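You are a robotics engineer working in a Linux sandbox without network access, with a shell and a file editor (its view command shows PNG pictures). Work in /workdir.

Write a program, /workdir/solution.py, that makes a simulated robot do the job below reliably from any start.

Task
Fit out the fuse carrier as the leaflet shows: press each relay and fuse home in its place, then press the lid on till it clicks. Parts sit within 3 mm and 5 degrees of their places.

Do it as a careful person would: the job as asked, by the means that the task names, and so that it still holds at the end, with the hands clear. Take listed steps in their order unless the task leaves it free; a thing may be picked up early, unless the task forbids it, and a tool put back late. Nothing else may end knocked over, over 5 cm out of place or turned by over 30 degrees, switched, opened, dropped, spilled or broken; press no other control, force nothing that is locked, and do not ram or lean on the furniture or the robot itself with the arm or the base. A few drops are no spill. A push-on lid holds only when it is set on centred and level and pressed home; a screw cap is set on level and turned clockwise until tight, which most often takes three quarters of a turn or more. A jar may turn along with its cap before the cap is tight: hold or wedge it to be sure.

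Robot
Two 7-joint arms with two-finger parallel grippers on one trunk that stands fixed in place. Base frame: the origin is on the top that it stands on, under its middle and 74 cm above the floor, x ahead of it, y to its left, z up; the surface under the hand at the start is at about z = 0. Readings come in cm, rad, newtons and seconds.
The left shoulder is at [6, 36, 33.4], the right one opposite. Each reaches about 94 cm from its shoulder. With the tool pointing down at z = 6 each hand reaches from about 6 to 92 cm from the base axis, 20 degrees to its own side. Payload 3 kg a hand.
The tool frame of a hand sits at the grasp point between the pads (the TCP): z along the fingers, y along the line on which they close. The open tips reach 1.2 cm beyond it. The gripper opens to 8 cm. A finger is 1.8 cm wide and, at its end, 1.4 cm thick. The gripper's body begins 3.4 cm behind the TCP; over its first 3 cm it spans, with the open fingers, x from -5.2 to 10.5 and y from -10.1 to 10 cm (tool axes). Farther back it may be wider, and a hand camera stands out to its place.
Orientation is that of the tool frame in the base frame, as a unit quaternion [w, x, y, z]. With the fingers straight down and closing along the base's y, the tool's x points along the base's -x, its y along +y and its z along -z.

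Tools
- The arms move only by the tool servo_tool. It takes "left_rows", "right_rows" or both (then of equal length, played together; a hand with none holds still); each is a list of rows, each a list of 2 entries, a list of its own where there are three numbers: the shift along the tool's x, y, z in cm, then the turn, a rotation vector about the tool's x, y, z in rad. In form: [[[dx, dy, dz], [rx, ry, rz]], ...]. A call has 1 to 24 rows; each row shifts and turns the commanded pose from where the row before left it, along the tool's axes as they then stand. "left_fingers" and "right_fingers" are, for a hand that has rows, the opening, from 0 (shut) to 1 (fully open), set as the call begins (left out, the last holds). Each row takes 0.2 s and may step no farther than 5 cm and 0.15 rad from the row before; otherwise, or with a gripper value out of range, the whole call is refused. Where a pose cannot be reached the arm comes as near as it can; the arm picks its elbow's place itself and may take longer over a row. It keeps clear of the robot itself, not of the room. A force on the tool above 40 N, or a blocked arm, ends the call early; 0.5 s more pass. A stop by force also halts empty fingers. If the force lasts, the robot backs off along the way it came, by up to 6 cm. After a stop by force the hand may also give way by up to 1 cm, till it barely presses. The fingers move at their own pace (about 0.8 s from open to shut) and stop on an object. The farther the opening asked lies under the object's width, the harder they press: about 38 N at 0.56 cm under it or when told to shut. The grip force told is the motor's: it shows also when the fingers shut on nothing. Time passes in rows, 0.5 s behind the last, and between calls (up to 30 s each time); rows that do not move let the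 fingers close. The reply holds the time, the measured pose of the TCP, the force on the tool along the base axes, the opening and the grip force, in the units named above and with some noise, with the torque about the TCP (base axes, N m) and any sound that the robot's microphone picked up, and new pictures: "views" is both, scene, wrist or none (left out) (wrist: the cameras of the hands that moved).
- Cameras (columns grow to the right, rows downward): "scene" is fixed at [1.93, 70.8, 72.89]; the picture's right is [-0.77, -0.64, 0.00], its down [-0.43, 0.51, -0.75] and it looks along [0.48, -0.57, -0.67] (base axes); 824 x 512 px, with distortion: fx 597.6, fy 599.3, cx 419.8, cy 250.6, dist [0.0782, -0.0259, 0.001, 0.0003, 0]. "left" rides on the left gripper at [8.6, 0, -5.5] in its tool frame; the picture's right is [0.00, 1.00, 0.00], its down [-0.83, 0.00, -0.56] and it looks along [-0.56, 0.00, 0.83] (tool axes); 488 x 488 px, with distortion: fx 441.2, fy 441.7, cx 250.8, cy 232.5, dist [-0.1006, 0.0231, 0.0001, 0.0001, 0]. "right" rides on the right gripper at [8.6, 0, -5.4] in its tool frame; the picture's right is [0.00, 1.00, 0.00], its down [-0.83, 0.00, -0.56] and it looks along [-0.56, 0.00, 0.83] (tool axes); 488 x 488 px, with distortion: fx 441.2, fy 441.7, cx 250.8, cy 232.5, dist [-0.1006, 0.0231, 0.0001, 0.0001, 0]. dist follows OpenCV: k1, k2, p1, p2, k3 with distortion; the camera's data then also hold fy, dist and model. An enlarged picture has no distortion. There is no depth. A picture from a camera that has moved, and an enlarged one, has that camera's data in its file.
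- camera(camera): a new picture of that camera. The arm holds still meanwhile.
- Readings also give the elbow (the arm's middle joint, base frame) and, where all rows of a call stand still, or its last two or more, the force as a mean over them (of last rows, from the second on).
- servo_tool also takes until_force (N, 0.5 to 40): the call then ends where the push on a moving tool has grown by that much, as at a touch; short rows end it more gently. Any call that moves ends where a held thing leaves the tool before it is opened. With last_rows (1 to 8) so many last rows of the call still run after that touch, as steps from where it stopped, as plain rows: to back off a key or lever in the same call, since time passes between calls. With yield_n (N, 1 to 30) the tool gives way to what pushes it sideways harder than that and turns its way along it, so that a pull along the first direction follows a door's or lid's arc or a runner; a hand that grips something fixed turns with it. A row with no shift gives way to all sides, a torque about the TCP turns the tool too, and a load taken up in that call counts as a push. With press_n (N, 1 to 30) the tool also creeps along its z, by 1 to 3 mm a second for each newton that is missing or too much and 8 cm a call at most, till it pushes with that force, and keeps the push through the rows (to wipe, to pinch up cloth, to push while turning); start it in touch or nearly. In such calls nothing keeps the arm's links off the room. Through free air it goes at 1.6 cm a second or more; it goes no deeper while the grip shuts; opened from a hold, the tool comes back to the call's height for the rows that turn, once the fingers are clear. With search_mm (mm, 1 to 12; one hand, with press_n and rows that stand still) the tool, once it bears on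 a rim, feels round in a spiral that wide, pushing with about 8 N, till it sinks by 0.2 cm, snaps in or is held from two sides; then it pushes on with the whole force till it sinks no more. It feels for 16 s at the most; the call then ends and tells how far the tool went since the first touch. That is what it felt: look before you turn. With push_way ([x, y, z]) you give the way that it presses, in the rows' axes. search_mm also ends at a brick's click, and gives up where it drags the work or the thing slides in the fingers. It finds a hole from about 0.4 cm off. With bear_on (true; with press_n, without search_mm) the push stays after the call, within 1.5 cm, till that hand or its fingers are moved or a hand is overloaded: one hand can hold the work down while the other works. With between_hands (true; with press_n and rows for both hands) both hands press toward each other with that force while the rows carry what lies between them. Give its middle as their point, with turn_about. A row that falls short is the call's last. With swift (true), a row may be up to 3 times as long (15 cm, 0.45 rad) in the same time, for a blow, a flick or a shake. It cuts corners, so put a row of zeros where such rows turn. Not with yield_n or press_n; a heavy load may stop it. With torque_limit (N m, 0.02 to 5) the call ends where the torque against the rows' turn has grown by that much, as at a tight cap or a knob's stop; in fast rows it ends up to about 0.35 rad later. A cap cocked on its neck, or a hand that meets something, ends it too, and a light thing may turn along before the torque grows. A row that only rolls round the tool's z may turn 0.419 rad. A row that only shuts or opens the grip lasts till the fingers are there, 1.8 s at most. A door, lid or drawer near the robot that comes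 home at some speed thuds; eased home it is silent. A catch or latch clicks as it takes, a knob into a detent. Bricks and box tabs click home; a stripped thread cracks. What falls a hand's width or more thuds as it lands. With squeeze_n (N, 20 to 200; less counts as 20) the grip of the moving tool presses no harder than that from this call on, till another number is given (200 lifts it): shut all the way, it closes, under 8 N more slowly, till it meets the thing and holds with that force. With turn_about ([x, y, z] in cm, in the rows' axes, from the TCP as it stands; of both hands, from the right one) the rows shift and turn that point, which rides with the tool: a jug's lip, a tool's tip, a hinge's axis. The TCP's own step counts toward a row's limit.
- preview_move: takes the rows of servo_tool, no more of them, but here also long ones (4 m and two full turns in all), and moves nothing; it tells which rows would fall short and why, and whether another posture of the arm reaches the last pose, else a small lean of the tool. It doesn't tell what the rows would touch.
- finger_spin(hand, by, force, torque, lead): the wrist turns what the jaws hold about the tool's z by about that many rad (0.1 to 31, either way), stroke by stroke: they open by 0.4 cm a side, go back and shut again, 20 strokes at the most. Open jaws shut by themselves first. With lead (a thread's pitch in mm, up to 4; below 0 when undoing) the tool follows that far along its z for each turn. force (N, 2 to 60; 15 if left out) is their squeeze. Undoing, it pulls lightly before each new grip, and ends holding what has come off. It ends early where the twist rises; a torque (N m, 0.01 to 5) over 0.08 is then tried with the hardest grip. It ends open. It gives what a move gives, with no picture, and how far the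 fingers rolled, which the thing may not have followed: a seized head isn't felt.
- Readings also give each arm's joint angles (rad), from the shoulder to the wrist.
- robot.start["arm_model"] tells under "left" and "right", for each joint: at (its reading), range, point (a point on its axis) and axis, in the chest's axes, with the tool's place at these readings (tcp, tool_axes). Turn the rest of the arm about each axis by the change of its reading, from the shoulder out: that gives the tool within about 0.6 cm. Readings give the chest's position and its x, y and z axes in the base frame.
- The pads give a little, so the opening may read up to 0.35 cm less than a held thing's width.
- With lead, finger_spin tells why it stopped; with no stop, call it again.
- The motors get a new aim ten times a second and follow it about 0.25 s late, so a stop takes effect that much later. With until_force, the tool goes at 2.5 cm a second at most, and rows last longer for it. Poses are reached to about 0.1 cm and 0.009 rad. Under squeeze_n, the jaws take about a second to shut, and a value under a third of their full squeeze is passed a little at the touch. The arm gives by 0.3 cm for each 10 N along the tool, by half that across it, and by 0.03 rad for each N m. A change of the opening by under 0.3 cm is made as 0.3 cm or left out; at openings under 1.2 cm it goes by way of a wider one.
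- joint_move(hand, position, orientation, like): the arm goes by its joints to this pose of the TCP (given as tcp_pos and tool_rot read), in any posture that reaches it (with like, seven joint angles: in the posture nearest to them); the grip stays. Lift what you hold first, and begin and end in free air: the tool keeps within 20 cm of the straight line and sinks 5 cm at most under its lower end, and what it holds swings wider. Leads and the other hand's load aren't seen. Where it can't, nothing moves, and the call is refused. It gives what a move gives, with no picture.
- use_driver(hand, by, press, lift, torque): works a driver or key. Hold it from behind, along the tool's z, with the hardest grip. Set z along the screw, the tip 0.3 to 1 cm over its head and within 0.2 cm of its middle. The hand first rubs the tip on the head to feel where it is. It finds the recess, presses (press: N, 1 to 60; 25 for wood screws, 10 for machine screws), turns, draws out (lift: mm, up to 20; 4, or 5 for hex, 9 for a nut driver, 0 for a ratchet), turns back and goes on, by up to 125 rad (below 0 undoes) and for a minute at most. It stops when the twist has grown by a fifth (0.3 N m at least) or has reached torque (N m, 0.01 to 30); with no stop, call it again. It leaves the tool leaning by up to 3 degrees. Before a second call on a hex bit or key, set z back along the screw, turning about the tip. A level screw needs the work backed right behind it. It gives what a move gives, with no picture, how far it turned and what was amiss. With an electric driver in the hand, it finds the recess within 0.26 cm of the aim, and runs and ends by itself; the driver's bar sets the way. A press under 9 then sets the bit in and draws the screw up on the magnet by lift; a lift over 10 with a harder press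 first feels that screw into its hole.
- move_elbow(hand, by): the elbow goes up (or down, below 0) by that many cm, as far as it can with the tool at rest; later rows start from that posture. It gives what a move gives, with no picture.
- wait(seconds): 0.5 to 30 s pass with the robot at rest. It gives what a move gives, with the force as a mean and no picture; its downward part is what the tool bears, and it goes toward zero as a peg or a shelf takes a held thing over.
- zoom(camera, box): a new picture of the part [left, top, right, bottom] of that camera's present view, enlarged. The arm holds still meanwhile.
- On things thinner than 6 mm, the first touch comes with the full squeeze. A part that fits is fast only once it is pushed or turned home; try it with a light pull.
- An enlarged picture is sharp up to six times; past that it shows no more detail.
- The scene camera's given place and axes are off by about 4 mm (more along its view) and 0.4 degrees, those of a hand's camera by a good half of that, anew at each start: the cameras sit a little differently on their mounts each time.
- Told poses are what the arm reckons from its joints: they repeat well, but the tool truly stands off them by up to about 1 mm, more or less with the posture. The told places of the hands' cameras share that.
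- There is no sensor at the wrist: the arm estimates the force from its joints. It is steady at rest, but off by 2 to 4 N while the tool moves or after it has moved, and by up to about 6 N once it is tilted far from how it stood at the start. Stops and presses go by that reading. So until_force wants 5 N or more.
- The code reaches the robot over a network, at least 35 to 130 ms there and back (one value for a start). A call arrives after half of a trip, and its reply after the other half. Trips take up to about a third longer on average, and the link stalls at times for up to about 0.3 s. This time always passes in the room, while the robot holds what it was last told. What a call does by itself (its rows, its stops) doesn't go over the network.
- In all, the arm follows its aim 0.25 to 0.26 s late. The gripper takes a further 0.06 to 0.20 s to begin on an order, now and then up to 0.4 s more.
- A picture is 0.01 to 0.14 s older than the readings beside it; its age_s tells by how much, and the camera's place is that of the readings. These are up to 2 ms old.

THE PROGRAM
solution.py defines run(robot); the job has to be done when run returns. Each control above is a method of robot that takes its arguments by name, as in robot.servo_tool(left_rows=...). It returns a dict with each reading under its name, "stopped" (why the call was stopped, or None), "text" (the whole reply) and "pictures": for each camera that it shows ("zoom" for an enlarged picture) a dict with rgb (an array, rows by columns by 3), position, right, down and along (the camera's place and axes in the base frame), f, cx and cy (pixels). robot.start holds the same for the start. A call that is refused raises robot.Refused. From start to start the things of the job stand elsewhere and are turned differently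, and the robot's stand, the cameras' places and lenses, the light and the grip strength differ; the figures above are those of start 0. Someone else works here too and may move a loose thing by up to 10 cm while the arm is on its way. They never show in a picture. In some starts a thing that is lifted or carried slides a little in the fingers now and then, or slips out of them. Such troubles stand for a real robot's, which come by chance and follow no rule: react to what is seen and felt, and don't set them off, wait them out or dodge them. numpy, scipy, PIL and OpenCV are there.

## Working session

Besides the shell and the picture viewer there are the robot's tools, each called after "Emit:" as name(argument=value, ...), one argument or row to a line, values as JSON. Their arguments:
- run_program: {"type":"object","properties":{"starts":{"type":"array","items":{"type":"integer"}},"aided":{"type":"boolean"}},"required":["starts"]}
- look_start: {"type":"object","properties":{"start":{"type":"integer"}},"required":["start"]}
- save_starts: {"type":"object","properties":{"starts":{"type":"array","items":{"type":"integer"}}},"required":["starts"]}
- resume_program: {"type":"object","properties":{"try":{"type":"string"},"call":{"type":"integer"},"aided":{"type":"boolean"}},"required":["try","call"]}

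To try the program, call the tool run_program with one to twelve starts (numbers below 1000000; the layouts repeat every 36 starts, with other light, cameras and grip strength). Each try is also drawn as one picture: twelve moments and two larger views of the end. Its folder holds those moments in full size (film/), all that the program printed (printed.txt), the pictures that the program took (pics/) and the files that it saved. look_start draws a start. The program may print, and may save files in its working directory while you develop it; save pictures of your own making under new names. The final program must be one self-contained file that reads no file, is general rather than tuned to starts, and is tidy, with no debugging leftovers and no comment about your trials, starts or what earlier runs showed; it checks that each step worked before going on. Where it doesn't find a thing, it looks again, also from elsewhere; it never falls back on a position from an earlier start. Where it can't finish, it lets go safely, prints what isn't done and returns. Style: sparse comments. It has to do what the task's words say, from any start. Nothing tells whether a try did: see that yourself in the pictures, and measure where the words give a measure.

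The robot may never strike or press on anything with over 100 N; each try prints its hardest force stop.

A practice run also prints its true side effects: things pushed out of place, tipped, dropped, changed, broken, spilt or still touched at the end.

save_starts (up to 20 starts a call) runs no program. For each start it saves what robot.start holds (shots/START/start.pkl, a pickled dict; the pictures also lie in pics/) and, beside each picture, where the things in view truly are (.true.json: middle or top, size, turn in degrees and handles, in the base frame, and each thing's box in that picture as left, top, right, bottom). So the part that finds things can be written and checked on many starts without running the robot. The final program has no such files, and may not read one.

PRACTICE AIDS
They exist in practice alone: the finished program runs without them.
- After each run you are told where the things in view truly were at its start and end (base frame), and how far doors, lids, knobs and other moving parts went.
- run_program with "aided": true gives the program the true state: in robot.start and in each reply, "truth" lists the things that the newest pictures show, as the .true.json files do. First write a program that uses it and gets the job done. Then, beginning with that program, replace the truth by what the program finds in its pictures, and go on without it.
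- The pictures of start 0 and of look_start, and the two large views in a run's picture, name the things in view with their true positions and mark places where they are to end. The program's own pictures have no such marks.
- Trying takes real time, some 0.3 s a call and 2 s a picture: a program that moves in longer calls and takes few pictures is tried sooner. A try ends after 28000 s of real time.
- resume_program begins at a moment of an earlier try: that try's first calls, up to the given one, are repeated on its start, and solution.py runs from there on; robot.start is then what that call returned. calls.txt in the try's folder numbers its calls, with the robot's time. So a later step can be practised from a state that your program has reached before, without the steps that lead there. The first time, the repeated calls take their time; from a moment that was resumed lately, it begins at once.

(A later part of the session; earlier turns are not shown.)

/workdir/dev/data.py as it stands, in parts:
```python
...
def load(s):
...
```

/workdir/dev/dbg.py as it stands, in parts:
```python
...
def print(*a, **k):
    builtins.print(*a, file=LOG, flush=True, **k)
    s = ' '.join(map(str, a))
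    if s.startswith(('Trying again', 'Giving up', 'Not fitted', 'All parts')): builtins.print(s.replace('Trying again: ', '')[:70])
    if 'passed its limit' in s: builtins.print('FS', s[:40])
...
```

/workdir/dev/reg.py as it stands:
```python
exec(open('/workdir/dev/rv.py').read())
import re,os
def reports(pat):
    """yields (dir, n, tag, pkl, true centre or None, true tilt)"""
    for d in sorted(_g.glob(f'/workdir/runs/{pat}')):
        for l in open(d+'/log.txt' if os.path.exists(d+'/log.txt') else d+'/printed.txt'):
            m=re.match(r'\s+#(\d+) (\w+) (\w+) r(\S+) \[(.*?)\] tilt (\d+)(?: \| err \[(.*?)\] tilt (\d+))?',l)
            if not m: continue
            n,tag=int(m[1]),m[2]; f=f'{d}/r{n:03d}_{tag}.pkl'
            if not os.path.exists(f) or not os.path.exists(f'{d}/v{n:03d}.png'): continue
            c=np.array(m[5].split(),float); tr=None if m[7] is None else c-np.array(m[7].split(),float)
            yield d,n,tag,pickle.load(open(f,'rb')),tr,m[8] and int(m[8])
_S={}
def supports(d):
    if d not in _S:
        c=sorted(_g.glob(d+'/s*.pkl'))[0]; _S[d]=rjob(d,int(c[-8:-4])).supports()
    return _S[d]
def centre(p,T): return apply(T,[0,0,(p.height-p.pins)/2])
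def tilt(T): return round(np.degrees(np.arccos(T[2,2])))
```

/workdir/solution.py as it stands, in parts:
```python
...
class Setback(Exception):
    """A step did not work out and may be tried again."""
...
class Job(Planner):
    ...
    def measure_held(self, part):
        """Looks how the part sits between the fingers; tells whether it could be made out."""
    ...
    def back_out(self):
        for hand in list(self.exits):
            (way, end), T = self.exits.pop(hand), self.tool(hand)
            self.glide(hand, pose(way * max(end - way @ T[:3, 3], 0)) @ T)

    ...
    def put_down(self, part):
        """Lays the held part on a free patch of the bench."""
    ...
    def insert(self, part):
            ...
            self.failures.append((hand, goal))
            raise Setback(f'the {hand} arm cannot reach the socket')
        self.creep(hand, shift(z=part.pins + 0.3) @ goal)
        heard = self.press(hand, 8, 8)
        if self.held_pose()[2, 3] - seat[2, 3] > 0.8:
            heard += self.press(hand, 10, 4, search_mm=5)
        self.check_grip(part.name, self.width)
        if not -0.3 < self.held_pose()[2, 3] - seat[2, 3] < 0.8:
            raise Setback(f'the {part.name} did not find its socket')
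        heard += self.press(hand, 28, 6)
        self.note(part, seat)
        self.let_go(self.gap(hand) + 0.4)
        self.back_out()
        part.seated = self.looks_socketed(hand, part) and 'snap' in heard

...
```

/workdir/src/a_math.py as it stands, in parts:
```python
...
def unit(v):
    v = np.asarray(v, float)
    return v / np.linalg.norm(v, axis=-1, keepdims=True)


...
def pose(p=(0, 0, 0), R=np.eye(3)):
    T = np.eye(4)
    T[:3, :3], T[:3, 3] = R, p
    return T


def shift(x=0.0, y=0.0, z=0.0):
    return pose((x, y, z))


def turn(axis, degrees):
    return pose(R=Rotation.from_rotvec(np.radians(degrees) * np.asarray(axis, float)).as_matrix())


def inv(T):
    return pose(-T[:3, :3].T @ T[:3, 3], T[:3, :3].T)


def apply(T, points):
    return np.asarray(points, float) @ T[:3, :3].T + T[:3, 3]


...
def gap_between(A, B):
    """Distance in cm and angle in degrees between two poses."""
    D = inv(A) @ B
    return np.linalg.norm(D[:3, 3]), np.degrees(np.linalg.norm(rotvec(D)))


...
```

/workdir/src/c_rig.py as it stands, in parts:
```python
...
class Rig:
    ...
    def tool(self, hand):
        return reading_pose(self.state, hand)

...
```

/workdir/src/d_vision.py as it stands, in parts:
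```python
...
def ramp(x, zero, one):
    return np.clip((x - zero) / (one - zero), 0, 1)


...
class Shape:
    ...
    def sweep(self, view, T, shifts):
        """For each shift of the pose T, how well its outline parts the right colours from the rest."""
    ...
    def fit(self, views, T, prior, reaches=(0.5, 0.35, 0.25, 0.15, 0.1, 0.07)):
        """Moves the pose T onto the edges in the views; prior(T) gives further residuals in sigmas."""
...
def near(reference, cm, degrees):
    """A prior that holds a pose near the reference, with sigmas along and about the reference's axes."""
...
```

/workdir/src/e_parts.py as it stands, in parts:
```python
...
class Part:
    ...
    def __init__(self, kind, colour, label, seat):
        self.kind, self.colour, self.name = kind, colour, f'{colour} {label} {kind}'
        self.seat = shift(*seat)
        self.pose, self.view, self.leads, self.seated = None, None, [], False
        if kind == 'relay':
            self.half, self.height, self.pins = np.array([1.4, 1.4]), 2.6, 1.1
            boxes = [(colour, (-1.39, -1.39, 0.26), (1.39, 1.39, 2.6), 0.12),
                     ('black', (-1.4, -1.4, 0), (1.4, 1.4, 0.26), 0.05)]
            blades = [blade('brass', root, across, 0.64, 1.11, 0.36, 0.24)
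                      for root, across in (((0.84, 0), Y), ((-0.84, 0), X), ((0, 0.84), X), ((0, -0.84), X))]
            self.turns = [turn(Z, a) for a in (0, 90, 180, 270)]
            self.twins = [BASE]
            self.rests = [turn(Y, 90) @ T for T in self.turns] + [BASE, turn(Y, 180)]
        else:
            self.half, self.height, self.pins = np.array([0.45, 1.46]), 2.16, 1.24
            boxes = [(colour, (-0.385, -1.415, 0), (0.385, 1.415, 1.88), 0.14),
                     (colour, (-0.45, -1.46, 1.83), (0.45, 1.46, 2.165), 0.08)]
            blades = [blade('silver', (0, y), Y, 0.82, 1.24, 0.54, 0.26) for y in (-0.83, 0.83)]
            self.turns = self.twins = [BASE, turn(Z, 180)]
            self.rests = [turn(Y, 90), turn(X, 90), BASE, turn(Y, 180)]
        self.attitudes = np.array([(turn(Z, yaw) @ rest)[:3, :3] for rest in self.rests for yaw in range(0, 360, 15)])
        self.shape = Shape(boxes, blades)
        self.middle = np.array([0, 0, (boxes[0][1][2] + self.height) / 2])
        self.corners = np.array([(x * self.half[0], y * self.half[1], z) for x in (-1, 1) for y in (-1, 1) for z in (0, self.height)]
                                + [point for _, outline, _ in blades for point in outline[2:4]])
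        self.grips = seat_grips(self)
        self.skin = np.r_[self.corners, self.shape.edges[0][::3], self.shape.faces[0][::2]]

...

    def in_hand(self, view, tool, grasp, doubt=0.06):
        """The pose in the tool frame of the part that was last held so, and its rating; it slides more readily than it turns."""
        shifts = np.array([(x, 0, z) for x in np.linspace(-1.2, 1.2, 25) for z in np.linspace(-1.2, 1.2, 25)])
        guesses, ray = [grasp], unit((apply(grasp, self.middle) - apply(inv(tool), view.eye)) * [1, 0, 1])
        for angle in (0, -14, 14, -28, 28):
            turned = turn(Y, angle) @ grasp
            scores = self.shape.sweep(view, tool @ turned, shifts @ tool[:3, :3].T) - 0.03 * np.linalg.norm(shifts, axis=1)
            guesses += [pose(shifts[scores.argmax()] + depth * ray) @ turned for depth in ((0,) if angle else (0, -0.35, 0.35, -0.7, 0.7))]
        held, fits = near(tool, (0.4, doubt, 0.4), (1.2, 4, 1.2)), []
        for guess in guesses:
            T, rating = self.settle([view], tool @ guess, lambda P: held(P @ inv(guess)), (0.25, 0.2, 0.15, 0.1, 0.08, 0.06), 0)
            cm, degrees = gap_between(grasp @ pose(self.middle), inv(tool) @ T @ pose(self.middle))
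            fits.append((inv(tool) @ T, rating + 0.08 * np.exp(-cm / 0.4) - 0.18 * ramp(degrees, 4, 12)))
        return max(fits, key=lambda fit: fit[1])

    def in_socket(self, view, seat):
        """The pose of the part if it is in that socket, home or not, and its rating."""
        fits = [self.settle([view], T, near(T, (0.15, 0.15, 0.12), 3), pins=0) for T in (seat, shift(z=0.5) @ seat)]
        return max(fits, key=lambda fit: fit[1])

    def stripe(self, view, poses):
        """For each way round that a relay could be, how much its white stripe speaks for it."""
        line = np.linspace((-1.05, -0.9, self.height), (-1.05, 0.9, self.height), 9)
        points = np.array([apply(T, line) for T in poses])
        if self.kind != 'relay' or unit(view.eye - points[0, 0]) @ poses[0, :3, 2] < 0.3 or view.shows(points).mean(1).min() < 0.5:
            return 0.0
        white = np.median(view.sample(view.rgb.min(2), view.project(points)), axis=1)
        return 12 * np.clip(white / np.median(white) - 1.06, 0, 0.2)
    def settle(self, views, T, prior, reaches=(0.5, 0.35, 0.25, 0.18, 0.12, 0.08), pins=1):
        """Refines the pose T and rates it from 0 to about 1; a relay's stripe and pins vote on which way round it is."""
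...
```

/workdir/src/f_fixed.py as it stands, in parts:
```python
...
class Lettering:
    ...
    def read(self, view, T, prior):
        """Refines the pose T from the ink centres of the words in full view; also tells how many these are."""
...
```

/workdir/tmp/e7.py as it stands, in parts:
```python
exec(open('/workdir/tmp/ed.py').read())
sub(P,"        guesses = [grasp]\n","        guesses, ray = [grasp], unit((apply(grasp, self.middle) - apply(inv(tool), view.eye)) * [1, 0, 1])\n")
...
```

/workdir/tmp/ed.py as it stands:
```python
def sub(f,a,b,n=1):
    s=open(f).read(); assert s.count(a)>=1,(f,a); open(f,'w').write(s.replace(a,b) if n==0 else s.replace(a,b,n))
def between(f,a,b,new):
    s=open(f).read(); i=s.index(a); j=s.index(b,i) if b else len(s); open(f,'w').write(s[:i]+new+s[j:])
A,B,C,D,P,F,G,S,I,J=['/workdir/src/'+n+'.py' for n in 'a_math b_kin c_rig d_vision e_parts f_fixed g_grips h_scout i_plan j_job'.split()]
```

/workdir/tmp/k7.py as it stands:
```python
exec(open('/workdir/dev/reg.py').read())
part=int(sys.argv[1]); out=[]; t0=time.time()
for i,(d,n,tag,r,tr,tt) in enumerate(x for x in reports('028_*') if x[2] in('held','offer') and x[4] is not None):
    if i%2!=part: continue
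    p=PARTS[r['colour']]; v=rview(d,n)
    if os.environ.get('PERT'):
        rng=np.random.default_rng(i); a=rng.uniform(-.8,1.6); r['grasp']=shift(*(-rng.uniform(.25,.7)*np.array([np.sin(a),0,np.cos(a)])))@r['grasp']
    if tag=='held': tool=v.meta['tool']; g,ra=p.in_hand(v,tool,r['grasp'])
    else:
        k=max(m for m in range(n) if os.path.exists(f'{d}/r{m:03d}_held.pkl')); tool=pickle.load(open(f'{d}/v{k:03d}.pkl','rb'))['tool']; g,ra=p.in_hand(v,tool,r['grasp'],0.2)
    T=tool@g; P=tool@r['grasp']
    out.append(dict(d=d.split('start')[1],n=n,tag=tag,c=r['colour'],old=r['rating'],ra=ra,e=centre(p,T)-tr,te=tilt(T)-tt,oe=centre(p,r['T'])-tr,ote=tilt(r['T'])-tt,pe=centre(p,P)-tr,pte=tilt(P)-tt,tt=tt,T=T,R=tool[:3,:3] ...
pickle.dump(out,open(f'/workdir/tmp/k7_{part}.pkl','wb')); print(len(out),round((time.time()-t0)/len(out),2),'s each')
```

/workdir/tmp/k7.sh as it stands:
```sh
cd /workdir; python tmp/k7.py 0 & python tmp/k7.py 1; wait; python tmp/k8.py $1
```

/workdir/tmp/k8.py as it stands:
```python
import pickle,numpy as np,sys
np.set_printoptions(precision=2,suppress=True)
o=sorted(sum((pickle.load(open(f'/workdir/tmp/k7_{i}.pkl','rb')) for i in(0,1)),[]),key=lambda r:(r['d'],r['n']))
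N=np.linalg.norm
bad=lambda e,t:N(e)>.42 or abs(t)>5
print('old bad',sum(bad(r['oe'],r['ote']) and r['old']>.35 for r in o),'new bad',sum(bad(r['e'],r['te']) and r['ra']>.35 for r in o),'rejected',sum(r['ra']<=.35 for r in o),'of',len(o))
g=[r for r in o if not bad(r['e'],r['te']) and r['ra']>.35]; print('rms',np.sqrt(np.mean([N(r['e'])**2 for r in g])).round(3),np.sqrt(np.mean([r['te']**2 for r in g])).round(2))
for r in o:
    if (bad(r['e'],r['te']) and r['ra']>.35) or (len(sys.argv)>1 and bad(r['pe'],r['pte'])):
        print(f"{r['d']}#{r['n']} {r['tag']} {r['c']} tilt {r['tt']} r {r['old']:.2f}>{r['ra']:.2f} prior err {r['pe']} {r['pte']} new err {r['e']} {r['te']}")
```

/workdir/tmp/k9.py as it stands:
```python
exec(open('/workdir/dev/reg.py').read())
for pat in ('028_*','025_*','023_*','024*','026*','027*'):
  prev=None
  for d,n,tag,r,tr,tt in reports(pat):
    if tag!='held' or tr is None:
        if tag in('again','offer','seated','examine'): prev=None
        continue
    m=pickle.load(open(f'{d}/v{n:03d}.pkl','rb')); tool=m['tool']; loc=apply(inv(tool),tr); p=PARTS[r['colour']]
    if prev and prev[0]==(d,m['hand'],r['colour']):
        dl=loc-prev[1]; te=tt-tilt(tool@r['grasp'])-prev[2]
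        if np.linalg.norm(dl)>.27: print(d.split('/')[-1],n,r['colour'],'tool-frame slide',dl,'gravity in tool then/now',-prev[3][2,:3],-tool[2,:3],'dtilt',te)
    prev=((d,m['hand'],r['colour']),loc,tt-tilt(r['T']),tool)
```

```bash
cd /workdir && export OMP_NUM_THREADS=1 && python tmp/k9.py 2>&1 | tail -40
```

```text
028_start2 24 green tool-frame slide [ 0.23  0.14 -0.  ] gravity in tool then/now [0.26 0.   0.97] [ 1.   -0.01 -0.  ] dtilt 4
028_start27 17 yellow tool-frame slide [0.11 0.12 0.67] gravity in tool then/now [ 0.   -0.5   0.86] [-0.03  0.    1.  ] dtilt 1
028_start27 67 blue tool-frame slide [-0.07 -0.    0.32] gravity in tool then/now [0.   0.26 0.97] [0.02 0.   1.  ] dtilt 1
028_start27 69 blue tool-frame slide [-0.28  0.18 -0.15] gravity in tool then/now [0.02 0.   1.  ] [ 0.31 -0.01  0.95] dtilt 41
028_start27 115 blue tool-frame slide [-0.03  0.06  0.33] gravity in tool then/now [ 0.01 -0.77  0.64] [ 0.02 -0.    1.  ] dtilt 2
028_start8 72 red tool-frame slide [0.05 0.01 0.3 ] gravity in tool then/now [-0.01 -0.25  0.97] [ 0.02 -0.01  1.  ] dtilt 2
028_start8 79 orange tool-frame slide [ 0.34 -0.08  0.2 ] gravity in tool then/now [0.28 0.   0.96] [1.   0.   0.01] dtilt 5
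028_start9 59 red tool-frame slide [0.25 0.01 0.2 ] gravity in tool then/now [ 0.26 -0.    0.97] [ 1.   -0.01  0.03] dtilt -1
028_start9 84 orange tool-frame slide [ 0.3  -0.06 -0.05] gravity in tool then/now [ 0.26 -0.    0.97] [1.   0.   0.03] dtilt 0
025_start1 105 orange tool-frame slide [-0.09  0.02  0.27] gravity in tool then/now [-0.   -0.27  0.96] [ 0.01 -0.01  1.  ] dtilt 2
025_start9 63 blue tool-frame slide [ 0.33 -0.13  0.24] gravity in tool then/now [0.27 0.   0.96] [ 1.   -0.    0.03] dtilt -2
023_start3 152 orange tool-frame slide [0.08 0.01 0.26] gravity in tool then/now [0.27 0.   0.96] [1.   0.   0.01] dtilt -4
023_start9 58 grey tool-frame slide [ 0.16 -0.    0.27] gravity in tool then/now [0.   0.27 0.96] [ 0.05 -0.    1.  ] dtilt 3
```

```bash
cd /workdir && export OMP_NUM_THREADS=1 && cp src/e_parts.py tmp/e_parts.bak2 && python - <<'E'
exec(open('tmp/ed.py').read())
sub('tmp/k7.py',"rng=np.random.default_rng(i); a=rng.uniform(-.8,1.6); r['grasp']=shift(*(-rng.uniform(.25,.7)*np.array([np.sin(a),0,np.cos(a)])))@r['grasp']",
"""rng=np.random.default_rng(i); a=rng.uniform(-.8,1.6); w=np.array([np.sin(a),0,np.cos(a)])
        if os.environ['PERT']=='2':
            k=n if tag=='held' else max(m for m in range(n) if os.path.exists(f'{d}/r{m:03d}_held.pkl')); gr=-pickle.load(open(f'{d}/v{k:03d}.pkl','rb'))['tool'][2,:3]; u=rng.random(); w=unit((u*gr+(1-u)*Z)*[1,0,1]+rng.normal(0,.1,3)*[1,0,1])
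        r['grasp']=shift(*(-rng.uniform(.25,.7)*w))@r['grasp']""")
between(P,"    def in_hand(","    def in_socket(",'''    def in_hand(self, view, tool, grasp, doubt=0.06):
        """The pose in the tool frame of the part that was last held so, and its rating; it slides down more readily than it turns."""
        shifts = np.array([(x, 0, z) for x in np.linspace(-1.2, 1.2, 25) for z in np.linspace(-1.2, 1.2, 25)])
        downs = unit(np.linspace(Z, -tool[2, :3] * [1, 0, 1], 5))

        def oddness(moves):
            slides = np.clip(moves @ downs.T, 0, 0.8)[..., None] * downs
            return np.linalg.norm(moves[..., None, :] * [1, 0, 1] - slides, axis=-1).min(-1)

        guesses, ray = [grasp], unit((apply(grasp, self.middle) - apply(inv(tool), view.eye)) * [1, 0, 1])
        for angle in (0, -14, 14, -28, 28):
            turned = turn(Y, angle) @ grasp
            scores = self.shape.sweep(view, tool @ turned, shifts @ tool[:3, :3].T)
            best = shifts[(scores - 0.03 * np.linalg.norm(shifts, axis=1)).argmax()]
            guesses.append(pose(best) @ turned)
            if not angle:
                guesses += [pose(best + depth * ray) @ grasp for depth in (-0.4, 0.4)]
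                guesses.append(pose(shifts[(scores - 0.6 * oddness(shifts)).argmax()]) @ grasp)
        held, fits = near(tool, (0.4, doubt, 0.4), (1.2, 4, 1.2)), []
        for guess in guesses:
            T, rating = self.settle([view], tool @ guess, lambda P: held(P @ inv(guess)), (0.25, 0.2, 0.15, 0.1, 0.08, 0.06), 0)
            found = inv(tool) @ T
            move, degrees = apply(found, self.middle) - apply(grasp, self.middle), gap_between(grasp, found)[1]
            fits.append((found, rating + 0.04 * np.exp(-np.linalg.norm(move) / 0.4) + WW * np.exp(-oddness(move) / 0.4) - 0.18 * ramp(degrees, 4, 12) - 0.06))
        return max(fits, key=lambda fit: fit[1])

''')
sub(P,"WW *","0.14 *")
E
sh tmp/k7.sh | cut -c1-150; PERT=1 sh tmp/k7.sh | head -4 | cut -c1-150;  PERT=2 sh tmp/k7.sh | cut -c1-150
```

```text
192 0.29 s each
191 0.3 s each
old bad 14 new bad 11 rejected 24 of 383
rms 0.125 1.27
27#19 held yellow tilt 23 r 0.36>0.35 prior err [ 0.66  0.03 -0.14] -22 new err [ 0.46  0.04 -0.02] -22
27#20 held yellow tilt 16 r 0.46>0.46 prior err [ 0.19  0.11 -0.19] -16 new err [ 0.19  0.11 -0.19] -15
27#69 held blue tilt 26 r 0.28>0.40 prior err [-0.1   1.7   0.13] -25 new err [-0.09  1.4  -0.79] -25
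27#70 held blue tilt 25 r 0.37>0.41 prior err [-0.05  1.69  0.21] -25 new err [-0.04  1.59  0.18] -25
27#72 held blue tilt 18 r 0.43>0.47 prior err [-0.02  1.56  0.16] -17 new err [ 0.01 -0.61 -0.77] -17
27#73 held blue tilt 15 r 0.41>0.47 prior err [-0.04  1.43  0.19] -15 new err [-0.05  1.34 -0.24] -15
27#75 held blue tilt 23 r 0.56>0.52 prior err [-0.08  1.6   0.33] -22 new err [-0.07  1.61  0.36] -21
27#76 held blue tilt 19 r 0.55>0.58 prior err [-0.1   1.38  0.42] -19 new err [-0.08  1.35  0.42] -19
34#11 held yellow tilt 89 r 0.55>0.64 prior err [ 0.02  0.03 -0.02] 2 new err [ 0.11  0.23 -0.42] -12
34#12 held yellow tilt 92 r 0.78>0.80 prior err [ 0.15  0.11 -0.38] -13 new err [ 0.21  0.36 -0.44] -11
5#40 offer green tilt 10 r 0.61>0.58 prior err [ 0.44 -0.06 -0.47] 5 new err [ 0.34  0.01 -0.37] 3
191 0.3 s each
192 0.31 s each
old bad 14 new bad 39 rejected 33 of 383
rms 0.151 1.24
192 0.3 s each
191 0.31 s each
old bad 14 new bad 10 rejected 29 of 383
rms 0.133 1.28
27#20 held yellow tilt 16 r 0.46>0.45 prior err [0.26 0.11 0.39] -16 new err [ 0.08  0.11 -0.27] -15
27#69 held blue tilt 26 r 0.28>0.42 prior err [-0.1   1.83  0.72] -25 new err [-0.11  1.8   0.57] -25
27#70 held blue tilt 25 r 0.37>0.45 prior err [-0.05  1.81  0.68] -25 new err [-0.05  1.88  0.51] -25
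27#72 held blue tilt 18 r 0.43>0.52 prior err [-0.02  1.67  0.76] -17 new err [-0.07  1.46  0.33] -17
27#73 held blue tilt 15 r 0.41>0.40 prior err [-0.04  1.55  0.85] -15 new err [-0.06  1.44 -0.08] -14
27#75 held blue tilt 23 r 0.56>0.50 prior err [-0.09  1.69  0.92] -22 new err [-0.07  1.67  0.38] -21
27#76 held blue tilt 19 r 0.55>0.56 prior err [-0.1   1.41  0.72] -19 new err [-0.08  1.35  0.42] -19
34#11 held yellow tilt 89 r 0.55>0.63 prior err [0.06 0.06 0.57] 2 new err [ 0.11  0.22 -0.39] -11
34#12 held yellow tilt 92 r 0.78>0.81 prior err [ 0.14  0.05 -0.02] -13 new err [ 0.21  0.37 -0.46] -12
5#39 offer green tilt 10 r 0.45>0.45 prior err [-0.02  0.25  0.43] 0 new err [-0.24  0.32  0.33] -1
```

```bash
cd /workdir && export OMP_NUM_THREADS=1 && sh tmp/k7.sh >/dev/null; python - <<'E'
import pickle,numpy as np
np.set_printoptions(precision=2,suppress=True)
o=sorted(sum((pickle.load(open(f'/workdir/tmp/k7_{i}.pkl','rb')) for i in(0,1)),[]),key=lambda r:(r['d'],r['n']))
for r in o:
    if r['ra']<=.45: print(f"{r['d']}#{r['n']} {r['tag']} {r['c']} tilt {r['tt']} r {r['old']:.2f}>{r['ra']:.2f} prior err {r['pe']} {r['pte']} new err {r['e']} {r['te']}")
E
```

```text
10#12 held yellow tilt 15 r 0.03>0.05 prior err [-0.05  0.12 -0.03] 0 new err [-0.03  0.1  -0.03] 0
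10#30 held green tilt 16 r 0.02>-0.05 prior err [-0.01 -0.02  0.1 ] -1 new err [-0.   -0.    0.09] 0
10#43 held grey tilt 15 r 0.09>0.11 prior err [-0.06  0.1   0.01] 0 new err [-0.08  0.11  0.04] 0
10#58 held blue tilt 14 r 0.40>0.38 prior err [ 0.02 -0.03 -0.08] 1 new err [-0.02 -0.    0.01] 1
14#22 held yellow tilt 16 r 0.08>0.08 prior err [-0.13  0.03  0.07] -1 new err [-0.03 -0.04 -0.09] 0
14#39 held green tilt 15 r 0.19>0.20 prior err [ 0.02 -0.03  0.05] 0 new err [ 0.03 -0.08  0.07] 0
14#68 held grey tilt 15 r 0.36>0.36 prior err [-0.02 -0.06  0.01] 0 new err [-0.01 -0.11  0.02] 1
14#85 held blue tilt 14 r 0.38>0.39 prior err [ 0.02 -0.01 -0.04] 1 new err [ 0.02 -0.07 -0.02] 2
2#13 held yellow tilt 90 r 0.39>0.41 prior err [ 0.03  0.1  -0.05] 0 new err [-0.01  0.18 -0.03] 0
2#14 held yellow tilt 15 r 0.10>0.02 prior err [-0.01 -0.06 -0.1 ] 0 new err [-0.03 -0.02  0.  ] -1
2#24 held green tilt 19 r 0.33>0.37 prior err [0.01 0.1  0.17] -4 new err [-0.08  0.12  0.05] -1
2#95 held blue tilt 13 r 0.30>0.38 prior err [-0.03  0.05 -0.09] 2 new err [-0.1   0.1  -0.03] 3
27#19 held yellow tilt 23 r 0.36>0.35 prior err [ 0.66  0.03 -0.14] -22 new err [ 0.46  0.04 -0.02] -22
27#50 held grey tilt 15 r 0.26>0.22 prior err [-0.1   0.    0.01] 0 new err [-0.16  0.05  0.06] -1
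27#64 held blue tilt 14 r 0.37>0.37 prior err [-0.04  0.04 -0.06] 1 new err [-0.05  0.09 -0.01] 2
27#69 held blue tilt 26 r 0.28>0.40 prior err [-0.1   1.7   0.13] -25 new err [-0.09  1.4  -0.79] -25
27#70 held blue tilt 25 r 0.37>0.41 prior err [-0.05  1.69  0.21] -25 new err [-0.04  1.59  0.18] -25
30#18 held yellow tilt 15 r 0.10>0.14 prior err [-0.14  0.11 -0.03] 0 new err [-0.14  0.08 -0.03] -1
30#31 held green tilt 16 r 0.24>0.29 prior err [-0.12  0.1   0.04] -1 new err [-0.08  0.07 -0.08] 0
30#44 held grey tilt 16 r 0.20>0.10 prior err [-0.08  0.04  0.02] -1 new err [ 0.08 -0.06 -0.11] -1
30#60 held blue tilt 14 r 0.34>0.36 prior err [-0.01  0.03 -0.05] 1 new err [-0.04  0.06  0.03] 1
34#17 held yellow tilt 15 r 0.40>0.43 prior err [-0.06  0.06  0.04] 0 new err [-0.08  0.09  0.09] -2
34#36 held green tilt 30 r 0.19>0.20 prior err [-0.06  0.14  0.05] 0 new err [-0.24  0.27  0.11] 0
34#195 held grey tilt 4 r 0.66>0.41 prior err [0.65 0.47 1.1 ] 0 new err [-0.03 -0.03 -0.11] 0
34#219 held blue tilt 49 r 0.30>0.33 prior err [-0.   -0.04 -0.03] 1 new err [-0.02 -0.01 -0.1 ] 1
4#14 held yellow tilt 15 r 0.13>0.11 prior err [-0.1  -0.02  0.05] 0 new err [-0.16  0.01  0.09] -1
4#24 held green tilt 15 r 0.12>0.03 prior err [-0.19  0.08 -0.04] 0 new err [-0.11  0.02 -0.08] 1
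4#90 held grey tilt 15 r 0.15>0.08 prior err [-0.07  0.01  0.01] 0 new err [-0.09  0.02  0.02] 0
4#100 held blue tilt 14 r 0.40>0.37 prior err [-0.02  0.07  0.04] 1 new err [-0.04  0.06  0.07] 1
5#21 held yellow tilt 16 r 0.37>0.37 prior err [-0.05  0.04  0.06] -1 new err [-0.08  0.05  0.07] -2
5#36 held green tilt 78 r 0.30>0.31 prior err [-0.1   0.16 -0.27] 5 new err [-0.1   0.08 -0.22] 5
5#37 held green tilt 10 r 0.18>0.16 prior err [-0.1   0.31  0.01] 5 new err [-0.13  0.28  0.1 ] 4
5#39 offer green tilt 10 r 0.45>0.43 prior err [-0.07  0.28  0.03] 0 new err [-0.09  0.23  0.08] 0
5#50 held grey tilt 14 r 0.41>0.35 prior err [-0.08  0.   -0.01] 1 new err [-0.16  0.07  0.07] -1
5#64 held blue tilt 15 r 0.33>0.42 prior err [-0.05  0.02 -0.07] 0 new err [-0.03 -0.05 -0.09] -2
6#14 held yellow tilt 15 r 0.17>0.20 prior err [-0.1   0.    0.06] 0 new err [-0.1   0.02  0.02] 0
6#23 held green tilt 90 r 0.36>0.37 prior err [ 0.21 -0.11  0.13] 0 new err [ 0.25 -0.01  0.11] -1
6#24 held green tilt 16 r 0.14>0.15 prior err [0.05 0.11 0.12] -1 new err [0.09 0.09 0.01] -1
6#43 held grey tilt 15 r 0.40>0.36 prior err [-0.02 -0.02 -0.  ] 0 new err [-0.05 -0.06  0.08] 0
8#16 held yellow tilt 15 r 0.20>0.20 prior err [-0.03 -0.13  0.  ] 0 new err [-0.02 -0.11 -0.05] 0
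8#29 held green tilt 18 r 0.35>0.35 prior err [-0.07 -0.08  0.09] -3 new err [-0.08 -0.01 -0.04] 0
8#44 held grey tilt 16 r 0.29>0.26 prior err [-0.13  0.    0.02] -1 new err [-0.16  0.02  0.04] -2
8#79 held orange tilt 19 r 0.16>0.43 prior err [0.12 0.09 0.34] -4 new err [ 0.   -0.1   0.02] -3
9#12 held yellow tilt 15 r 0.35>0.37 prior err [-0.09  0.    0.03] 0 new err [-0.13 -0.05  0.08] -1
9#23 held green tilt 15 r 0.00>0.05 prior err [-0.23  0.05 -0.  ] 0 new err [-0.29  0.07  0.08] -1
9#33 held grey tilt 15 r 0.10>0.12 prior err [-0.17  0.01  0.05] 0 new err [-0.17  0.02  0.09] 0
```

```bash
cd /workdir && export OMP_NUM_THREADS=1 && cat tmp/r2.py && cat > tmp/k11.py <<'E'
import pickle,numpy as np
np.set_printoptions(precision=3,suppress=True)
o=sorted(sum((pickle.load(open(f'/workdir/tmp/k7_{i}.pkl','rb')) for i in(0,1)),[]),key=lambda r:(r['d'],r['n']))
for cs in (('yellow','green','grey'),('blue','red','orange')):
  for tag in('held','offer'):
    g=[r for r in o if r['c'] in cs and r['tag']==tag and r['ra']>.35 and np.linalg.norm(r['e'])<.42 and (tag=='offer' or (r['tt']<6))]
    e=np.array([r['R'].T@r['e'] for r in g]); print(cs[0],tag,len(g),'mean',e.mean(0),'sd',e.std(0),'rating',np.mean([r['ra'] for r in g]).round(3))
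E
python tmp/k11.py; sed -i 's/(-0.385, -1.415, 0), (0.385, 1.415, 1.88)/(-0.355, -1.415, 0), (0.355, 1.415, 1.88)/; s/(-0.45, -1.46, 1.83), (0.45, 1.46, 2.165)/(-0.44, -1.46, 1.83), (0.44, 1.46, 2.165)/' src/e_parts.py; sh tmp/k7.sh | head -4; python tmp/k11.py
```

```text
exec(open('/workdir/dev/reg.py').read())
pat,cols=sys.argv[1],sys.argv[2].split(',')
out={}
for d,n,tag,r,tr,tt in reports(pat):
    if r['colour'] not in cols or tr is None or tag in('again2','offer','again'): continue
    p=PARTS[r['colour']]; v=rview(d,n)
    if tag=='examine':
        bl=sorted(p.blobs(v),key=lambda q:np.linalg.norm(q-244))[:1]
        if not bl: out.setdefault(tag,[]).append(f'{d[-2:]}#{n} noblob' if np.linalg.norm(centre(p,r['T'])-tr)<3 else ''); continue
        T,ra=p.locate(v,bl[0],supports(d))
    elif tag=='held':
        g,ra=p.in_hand(v,v.meta['tool'],r['grasp']); T=v.meta['tool']@g
    else: T,ra=p.in_socket(v,r['T'])
    e=np.linalg.norm(centre(p,T)-tr); bad=e>0.45 or abs(tilt(T)-tt)>8
    out.setdefault(tag,[]).append(f"{d[-2:]}#{n} {r['rating']:.2f}>{ra:.2f}"+(f' BAD({e:.1f},{tilt(T)}/{tt})' if bad else ''))
for k,v in out.items(): print(k,'; '.join(v))
yellow held 34 mean [-0.009 -0.01   0.098] sd [0.051 0.04  0.046] rating 0.887
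yellow offer 34 mean [ 0.036 -0.023 -0.001] sd [0.065 0.051 0.082] rating 0.908
blue held 34 mean [ 0.068 -0.009  0.079] sd [0.051 0.052 0.037] rating 0.782
blue offer 35 mean [ 0.051  0.003 -0.039] sd [0.076 0.051 0.048] rating 1.075
191 0.27 s each
192 0.28 s each
old bad 14 new bad 10 rejected 24 of 383
rms 0.128 1.11
yellow held 34 mean [-0.009 -0.01   0.098] sd [0.051 0.04  0.046] rating 0.887
yellow offer 34 mean [ 0.036 -0.023 -0.001] sd [0.065 0.051 0.082] rating 0.908
blue held 34 mean [ 0.081 -0.003  0.071] sd [0.06  0.044 0.047] rating 0.828
blue offer 35 mean [-0.021  0.021  0.005] sd [0.071 0.093 0.048] rating 0.993
```

```bash
cd /workdir && export OMP_NUM_THREADS=1 && sed -i 's/(-0.355, -1.415, 0), (0.355, 1.415, 1.88)/(-0.37, -1.415, 0), (0.37, 1.415, 1.88)/; s/(-0.44, -1.46, 1.83), (0.44, 1.46, 2.165)/(-0.445, -1.46, 1.83), (0.445, 1.46, 2.165)/' src/e_parts.py && python - <<'E'
exec(open('tmp/ed.py').read())
sub(J,"""            raise Setback(f'the {part.name} did not find its socket')
""","""            print(f'Trying again: the {part.name} did not find its socket')
            self.failures.append((hand, goal))
            self.back_out()
            self.measure_held(part)
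            return self.put_down(part)
""")
sub(P,"""            fits.append((found, rating + 0.04 * np.exp(-np.linalg.norm(move) / 0.4) + 0.14 * np.exp(-oddness(move) / 0.4) - 0.18 * ramp(degrees, 4, 12) - 0.06))
""","""            belief = 0.04 * np.exp(-np.linalg.norm(move) / 0.4) + 0.14 * np.exp(-oddness(move) / 0.4) - 0.18 * ramp(degrees, 4, 12)
            fits.append((found, rating + belief - 0.06))
""")
E
cat mk.sh; ./mk.sh; python -c "import ast;ast.parse(open('solution.py').read())"; python -m pyflakes solution.py 2>&1 | head
```

```text
#!/bin/sh
# ./mk.sh        debug build;  ./mk.sh final;  ./mk.sh tN  (debug build + dev/tN.py)
cd /workdir
F="src/a_*.py src/b_*.py src/d_*.py src/e_*.py src/f_*.py src/g_*.py src/c_*.py src/h_*.py src/i_*.py src/j_*.py"
if [ "$1" = final ]; then cat $F | grep -v '#DBG$' > solution.py
elif [ -n "$1" ]; then cat $F dev/dbg.py dev/$1.py > solution.py
else cat $F dev/dbg.py > solution.py; fi
python -m py_compile solution.py && wc -l solution.py
2283 solution.py
python3.13: No module named pyflakes
```

Emit:
run_program(
  starts=[7,12,15,16,17,18,19,20,21,22,27,34],
  aided=true,
)

```text
start 7: the program ran to its end; ended at 1050 s after 787 calls; force stops 2, the hardest at 50 N; side effects: none; picture: runs/029_start7/film.png
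truly, at the start (base frame, cm): green fan relay middle [12.5, -20.2, 1.8], turned -180.0 degrees; yellow fuel relay middle [24.1, 7.6, 1.4], turned -9.0 degrees; grey horn relay middle [25.5, 2.0, 1.4], turned -106.0 degrees; red maxi fuse middle [23.7, -28.7, 0.4], turned 31.0 degrees; blue maxi fuse middle [6.2, -10.1, 0.4], turned 60.0 degrees; orange maxi fuse middle [1.7, -19.4, 0.4], turned 124.0 degrees; fuse carrier lid middle [36.4, -44.1, 3.1], turned -39.0 degrees; leaflet middle [43.7, -2.5, 13.3], turned -105.0 degrees
truly, at the end (base frame, cm): fuse carrier lid middle [20.0, -12.0, 6.2], turned 90.0 degrees
the yellow FUEL relay has slipped out
the left arm could not travel: the left arm did not arrive (stopped (l
the green FAN relay has slipped out
found no steady way to the green FAN relay
FS   [630] se r {'press': 29.6} [17.18, -7.
the right arm could not travel: no clear way
the right arm could not travel: no clear way
the right arm could not travel: no clear way
the right arm could not travel: no clear way
the right arm could not travel: no clear way
the right arm could not travel: no clear way
FS   [984] se l {'press': 27.6} [17.11, -7.
All parts are home and the lid has clicked shut.

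start 12: the program ran to its end; ended at 605 s after 486 calls; force stops 1, the hardest at 57 N; side effects: none; picture: runs/029_start12/film.png
truly, at the start (base frame, cm): green fan relay middle [16.8, 6.5, 1.4], turned -109.0 degrees; yellow fuel relay middle [36.0, 36.4, 1.4], turned -125.0 degrees; grey horn relay middle [39.9, 21.9, 1.4], turned -157.0 degrees; red maxi fuse middle [29.3, -36.0, 0.4], turned -149.0 degrees; orange maxi fuse middle [38.8, -1.4, 0.4], turned 45.0 degrees; fuse carrier lid middle [36.6, -20.5, 3.1], turned -2.0 degrees; leaflet middle [58.7, 0.7, 13.3], turned -91.0 degrees
truly, at the end (base frame, cm): fuse carrier lid middle [30.0, 3.0, 6.2], turned 90.0 degrees; drive gear middle [25.0, -101.0, 3.7], turned -77.0 degrees
FS   [438] se l {'press': 28.0} [27.25, 7.4
All parts are home and the lid has clicked shut.

start 15: the program ran to its end; ended at 657 s after 529 calls; force stops 1, the hardest at 52 N; side effects: none; picture: runs/029_start15/film.png
truly, at the start (base frame, cm): green fan relay middle [6.3, 14.2, 1.4], turned 8.0 degrees; yellow fuel relay middle [33.5, 19.2, 1.4], turned 64.0 degrees; grey horn relay middle [20.2, 21.4, 1.4], turned 169.0 degrees; red maxi fuse middle [22.5, 6.0, 0.7], turned -12.0 degrees; blue maxi fuse middle [27.8, -12.4, 0.4], turned 95.0 degrees; orange maxi fuse middle [17.1, 6.2, 0.4], turned -54.0 degrees; fuse carrier lid middle [41.7, -20.5, 3.1], turned 180.0 degrees; leaflet middle [52.6, 14.5, 13.3], turned -81.0 degrees
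truly, at the end (base frame, cm): fuse carrier lid middle [30.0, 3.0, 6.2], turned -90.0 degrees; drive gear middle [25.0, -101.0, 3.7], turned -77.0 degrees
the yellow FUEL relay is not where it was
FS   [401] se r {'press': 6.3} [18.65, 11.5
the right arm has no posture for that place
All parts are home and the lid has clicked shut.

start 16: the program ran to its end; ended at 595 s after 507 calls; force stops 1, the hardest at 44 N; side effects: none; picture: runs/029_start16/film.png
truly, at the start (base frame, cm): green fan relay middle [13.6, 18.0, 1.4], turned 106.0 degrees; yellow fuel relay middle [27.4, -0.8, 1.4], turned -41.0 degrees; grey horn relay middle [27.4, 23.2, 1.9], turned 40.0 degrees; red maxi fuse middle [33.8, -2.0, 0.4], turned 93.0 degrees; blue maxi fuse middle [18.5, -24.5, 0.4], turned 174.0 degrees; orange maxi fuse middle [14.9, 9.7, 0.4], turned 98.0 degrees; fuse carrier lid middle [40.0, -14.8, 3.1], turned 133.0 degrees; leaflet middle [54.9, 27.0, 13.3], turned -77.0 degrees
truly, at the end (base frame, cm): fuse carrier lid middle [30.0, 13.0, 6.2], turned 90.0 degrees; drive gear middle [25.0, -91.0, 3.7], turned -77.0 degrees; idler gear middle [25.0, -98.5, 3.2], turned -77.0 degrees; pump cover middle [35.5, -99.5, 2.3], turned -90.0 degrees
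the left hand did not close squarely on the blue 60 A fuse
FS   [405] se l {'press': 28.3} [27.19, 12.
All parts are home and the lid has clicked shut.

start 17: the program crashed; ended at 1118 s after 4102 calls; force stops 0; side effects: none; picture: runs/029_start17/film.png
truly, at the start (base frame, cm): green fan relay middle [12.0, 9.5, 1.4], turned -41.0 degrees; yellow fuel relay middle [35.6, 16.7, 1.4], turned -29.0 degrees; grey horn relay middle [14.3, 22.8, 1.4], turned 20.0 degrees; red maxi fuse middle [38.4, -4.2, 0.6], turned -158.0 degrees; blue maxi fuse middle [19.6, 11.6, 0.4], turned -141.0 degrees; fuse carrier lid middle [35.8, -19.4, 3.1], turned -171.0 degrees; leaflet middle [56.6, 16.3, 13.3], turned -103.0 degrees
truly, at the end (base frame, cm): green fan relay middle [32.4, 7.6, 5.2], turned -90.0 degrees; yellow fuel relay middle [32.4, 3.0, 5.2], turned -90.0 degrees; grey horn relay middle [14.3, 22.8, 1.4], turned 20.0 degrees; red maxi fuse middle [38.4, -4.2, 0.6], turned -158.0 degrees; blue maxi fuse middle [19.6, 11.6, 0.4], turned -141.0 degrees; orange maxi fuse middle [29.8, -34.5, 0.4], turned -180.0 degrees; fuse carrier lid middle [35.8, -19.4, 3.1], turned -171.0 degrees; leaflet middle [56.7, 16.3, 13.3], turned -102.0 degrees; drive gear middle [25.0, -101.0, 3.7], turned -77.0 degrees
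call
    print('   REFUSED', name, refusal, np.array(arguments.get('like', 0)))  #DBG
    ~~~~~^^^^^^^^^^^^^^^^^^^^^^^^^^^^^^^^^^^^^^^^^^^^^^^^^^^^^^^^^^^^^^^^^
  File "solution.py", line 2205, in print
    builtins.print(*a, file=LOG, flush=True, **k)
    ~~~~~~~~~~~~~~^^^^^^^^^^^^^^^^^^^^^^^^^^^^^^^
    return array2string(a, max_line_width, precision, suppress_small, ' ', "")
    return _array2string(a, options, separator, prefix)
    return f(self, *args, **kwargs)
    format_function = _get_format_function(data, **options)
    return formatdict['float']()
           ~~~~~~~~~~~~~~~~~~~^^
    'float': lambda: FloatingFormat(
                     ~~~~~~~~~~~~~~^
        data, precision, floatmode, suppress, sign, legacy=legacy),
        ^^^^^^^^^^^^^^^^^^^^^^^^^^^^^^^^^^^^^^^^^^^^^^^^^^^^^^^^^^
    self.fillFormat(data)
    ~~~~~~~~~~~~~~~^^^^^^
    max_val = np.max(abs_non_zero)
    return _wrapreduction(a, np.maximum, 'max', axis, None, out,
                          keepdims=keepdims, initial=initial, where=where)
RecursionError: maximum recursion depth exceeded

start 18: the program ran to its end; ended at 600 s after 490 calls; force stops 0; side effects: none; picture: runs/029_start18/film.png
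truly, at the start (base frame, cm): green fan relay middle [14.1, -13.5, 1.4], turned 118.0 degrees; yellow fuel relay middle [32.0, 5.0, 1.7], turned 90.0 degrees; grey horn relay middle [11.1, 16.5, 1.4], turned 81.0 degrees; blue maxi fuse middle [19.5, -13.5, 0.4], turned 61.0 degrees; orange maxi fuse middle [17.2, -6.1, 0.4], turned -39.0 degrees; fuse carrier lid middle [43.2, -32.5, 3.1], turned -54.0 degrees; leaflet middle [51.3, 1.6, 13.3], turned -73.0 degrees
truly, at the end (base frame, cm): fuse carrier lid middle [30.0, -7.0, 6.2], turned -90.0 degrees
the right arm has no posture for that place
All parts are home and the lid has clicked shut.

start 19: the program ran to its end; ended at 666 s after 541 calls; force stops 1, the hardest at 65 N; side effects: none; picture: runs/029_start19/film.png
truly, at the start (base frame, cm): green fan relay middle [35.4, 14.6, 1.7], turned 90.0 degrees; yellow fuel relay middle [43.3, 12.4, 1.4], turned 11.0 degrees; grey horn relay middle [13.8, 22.4, 1.4], turned -161.0 degrees; red maxi fuse middle [7.5, -7.0, 0.4], turned 89.0 degrees; blue maxi fuse middle [16.4, -0.4, 0.4], turned -104.0 degrees; orange maxi fuse middle [37.3, -4.3, 0.8], turned -6.0 degrees; fuse carrier lid middle [36.8, -27.0, 3.1], turned 47.0 degrees; leaflet middle [59.2, 4.8, 13.3], turned -89.0 degrees
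truly, at the end (base frame, cm): fuse carrier lid middle [30.0, 3.0, 6.2], turned 90.0 degrees; drive gear middle [25.0, -101.0, 3.7], turned -77.0 degrees
FS   [475] se l {'press': 7.6} [38.81, -6.8
All parts are home and the lid has clicked shut.

start 20: the program ran to its end; ended at 693 s after 559 calls; force stops 0; side effects: none; picture: runs/029_start20/film.png
truly, at the start (base frame, cm): green fan relay middle [12.8, -3.3, 1.4], turned -175.0 degrees; yellow fuel relay middle [5.0, 20.6, 1.4], turned 139.0 degrees; grey horn relay middle [16.6, 7.7, 1.4], turned 130.0 degrees; red maxi fuse middle [27.8, -13.5, 0.7], turned -56.0 degrees; blue maxi fuse middle [35.3, -2.1, 0.4], turned 134.0 degrees; orange maxi fuse middle [11.1, -14.9, 0.4], turned 101.0 degrees; fuse carrier lid middle [33.2, -35.7, 3.1], turned 12.0 degrees; leaflet middle [49.6, 5.6, 13.3], turned -88.0 degrees
truly, at the end (base frame, cm): fuse carrier lid middle [25.0, -2.0, 6.2], turned 90.0 degrees
the left hand did not close squarely on the yellow FUEL relay
the right arm has no posture for that place
All parts are home and the lid has clicked shut.

start 21: the program ran to its end; ended at 613 s after 507 calls; force stops 0; side effects: none; picture: runs/029_start21/film.png
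truly, at the start (base frame, cm): green fan relay middle [36.5, -9.9, 1.4], turned 159.0 degrees; yellow fuel relay middle [32.7, 29.2, 1.4], turned -179.0 degrees; grey horn relay middle [16.8, 7.1, 1.7], turned -180.0 degrees; red maxi fuse middle [26.1, -39.0, 0.4], turned 54.0 degrees; blue maxi fuse middle [10.0, 3.9, 0.4], turned -70.0 degrees; orange maxi fuse middle [32.9, -16.7, 0.4], turned -57.0 degrees; fuse carrier lid middle [44.6, -22.9, 3.1], turned -76.0 degrees; leaflet middle [51.6, 10.9, 13.3], turned -92.0 degrees
truly, at the end (base frame, cm): fuse carrier lid middle [25.0, -2.0, 6.2], turned -90.0 degrees
All parts are home and the lid has clicked shut.

start 22: the program ran to its end; ended at 577 s after 482 calls; force stops 1, the hardest at 42 N; side effects: none; picture: runs/029_start22/film.png
truly, at the start (base frame, cm): green fan relay middle [17.2, 12.3, 1.4], turned -11.0 degrees; yellow fuel relay middle [32.6, 19.6, 1.4], turned -90.0 degrees; grey horn relay middle [20.9, 27.5, 1.4], turned -118.0 degrees; red maxi fuse middle [22.2, -17.3, 0.7], turned -135.0 degrees; blue maxi fuse middle [37.3, -11.8, 0.8], turned 169.0 degrees; orange maxi fuse middle [43.6, -15.1, 0.4], turned -135.0 degrees; fuse carrier lid middle [40.2, -43.4, 3.1], turned -97.0 degrees; leaflet middle [50.8, 12.8, 13.3], turned -92.0 degrees
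truly, at the end (base frame, cm): fuse carrier lid middle [30.0, -7.0, 6.2], turned -90.0 degrees
FS   [466] se r {'press': 30.0} [27.2, -2.4
All parts are home and the lid has clicked shut.

start 27: the program ran to its end; ended at 704 s after 538 calls; force stops 0; side effects: none; picture: runs/029_start27/film.png
truly, at the start (base frame, cm): green fan relay middle [9.5, 24.9, 1.4], turned -10.0 degrees; yellow fuel relay middle [10.7, -9.3, 1.4], turned -149.0 degrees; grey horn relay middle [19.9, 9.2, 1.9], turned 77.0 degrees; blue maxi fuse middle [1.7, -14.7, 0.4], turned 90.0 degrees; fuse carrier lid middle [42.4, -29.8, 3.1], turned -11.0 degrees; leaflet middle [48.2, 11.0, 13.3], turned -89.0 degrees
truly, at the end (base frame, cm): fuse carrier lid middle [25.0, -2.0, 6.2], turned 90.0 degrees
All parts are home and the lid has clicked shut.

start 34: the program ran to its end; ended at 830 s after 671 calls; force stops 2, the hardest at 49 N; side effects: none; picture: runs/029_start34/film.png
truly, at the start (base frame, cm): green fan relay middle [17.2, -4.5, 1.7], turned -180.0 degrees; yellow fuel relay middle [8.8, 22.9, 1.4], turned -121.0 degrees; grey horn relay middle [21.3, 16.4, 2.5], turned -134.0 degrees; red maxi fuse middle [11.6, -12.6, 0.4], turned 16.0 degrees; blue maxi fuse middle [32.7, -6.1, 0.7], turned -166.0 degrees; orange maxi fuse middle [11.5, -3.4, 0.4], turned 34.0 degrees; fuse carrier lid middle [31.6, -43.7, 3.1], turned 127.0 degrees; leaflet middle [51.4, -1.8, 13.3], turned -105.0 degrees
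truly, at the end (base frame, cm): fuse carrier lid middle [25.0, -7.0, 6.2], turned -90.0 degrees
the right arm could not travel: the right arm did not arrive (stopped 
the yellow FUEL relay has slipped out
FS   [170] se r {'press': 4.7} [16.26, -3.3
FS   [409] se r {'press': 4.1} [32.67, -1.3
the blue 60 A fuse is not where it was
the blue 60 A fuse is not where it was
the blue 60 A fuse is not where it was
the left arm has no posture for that place
All parts are home and the lid has clicked shut.
```

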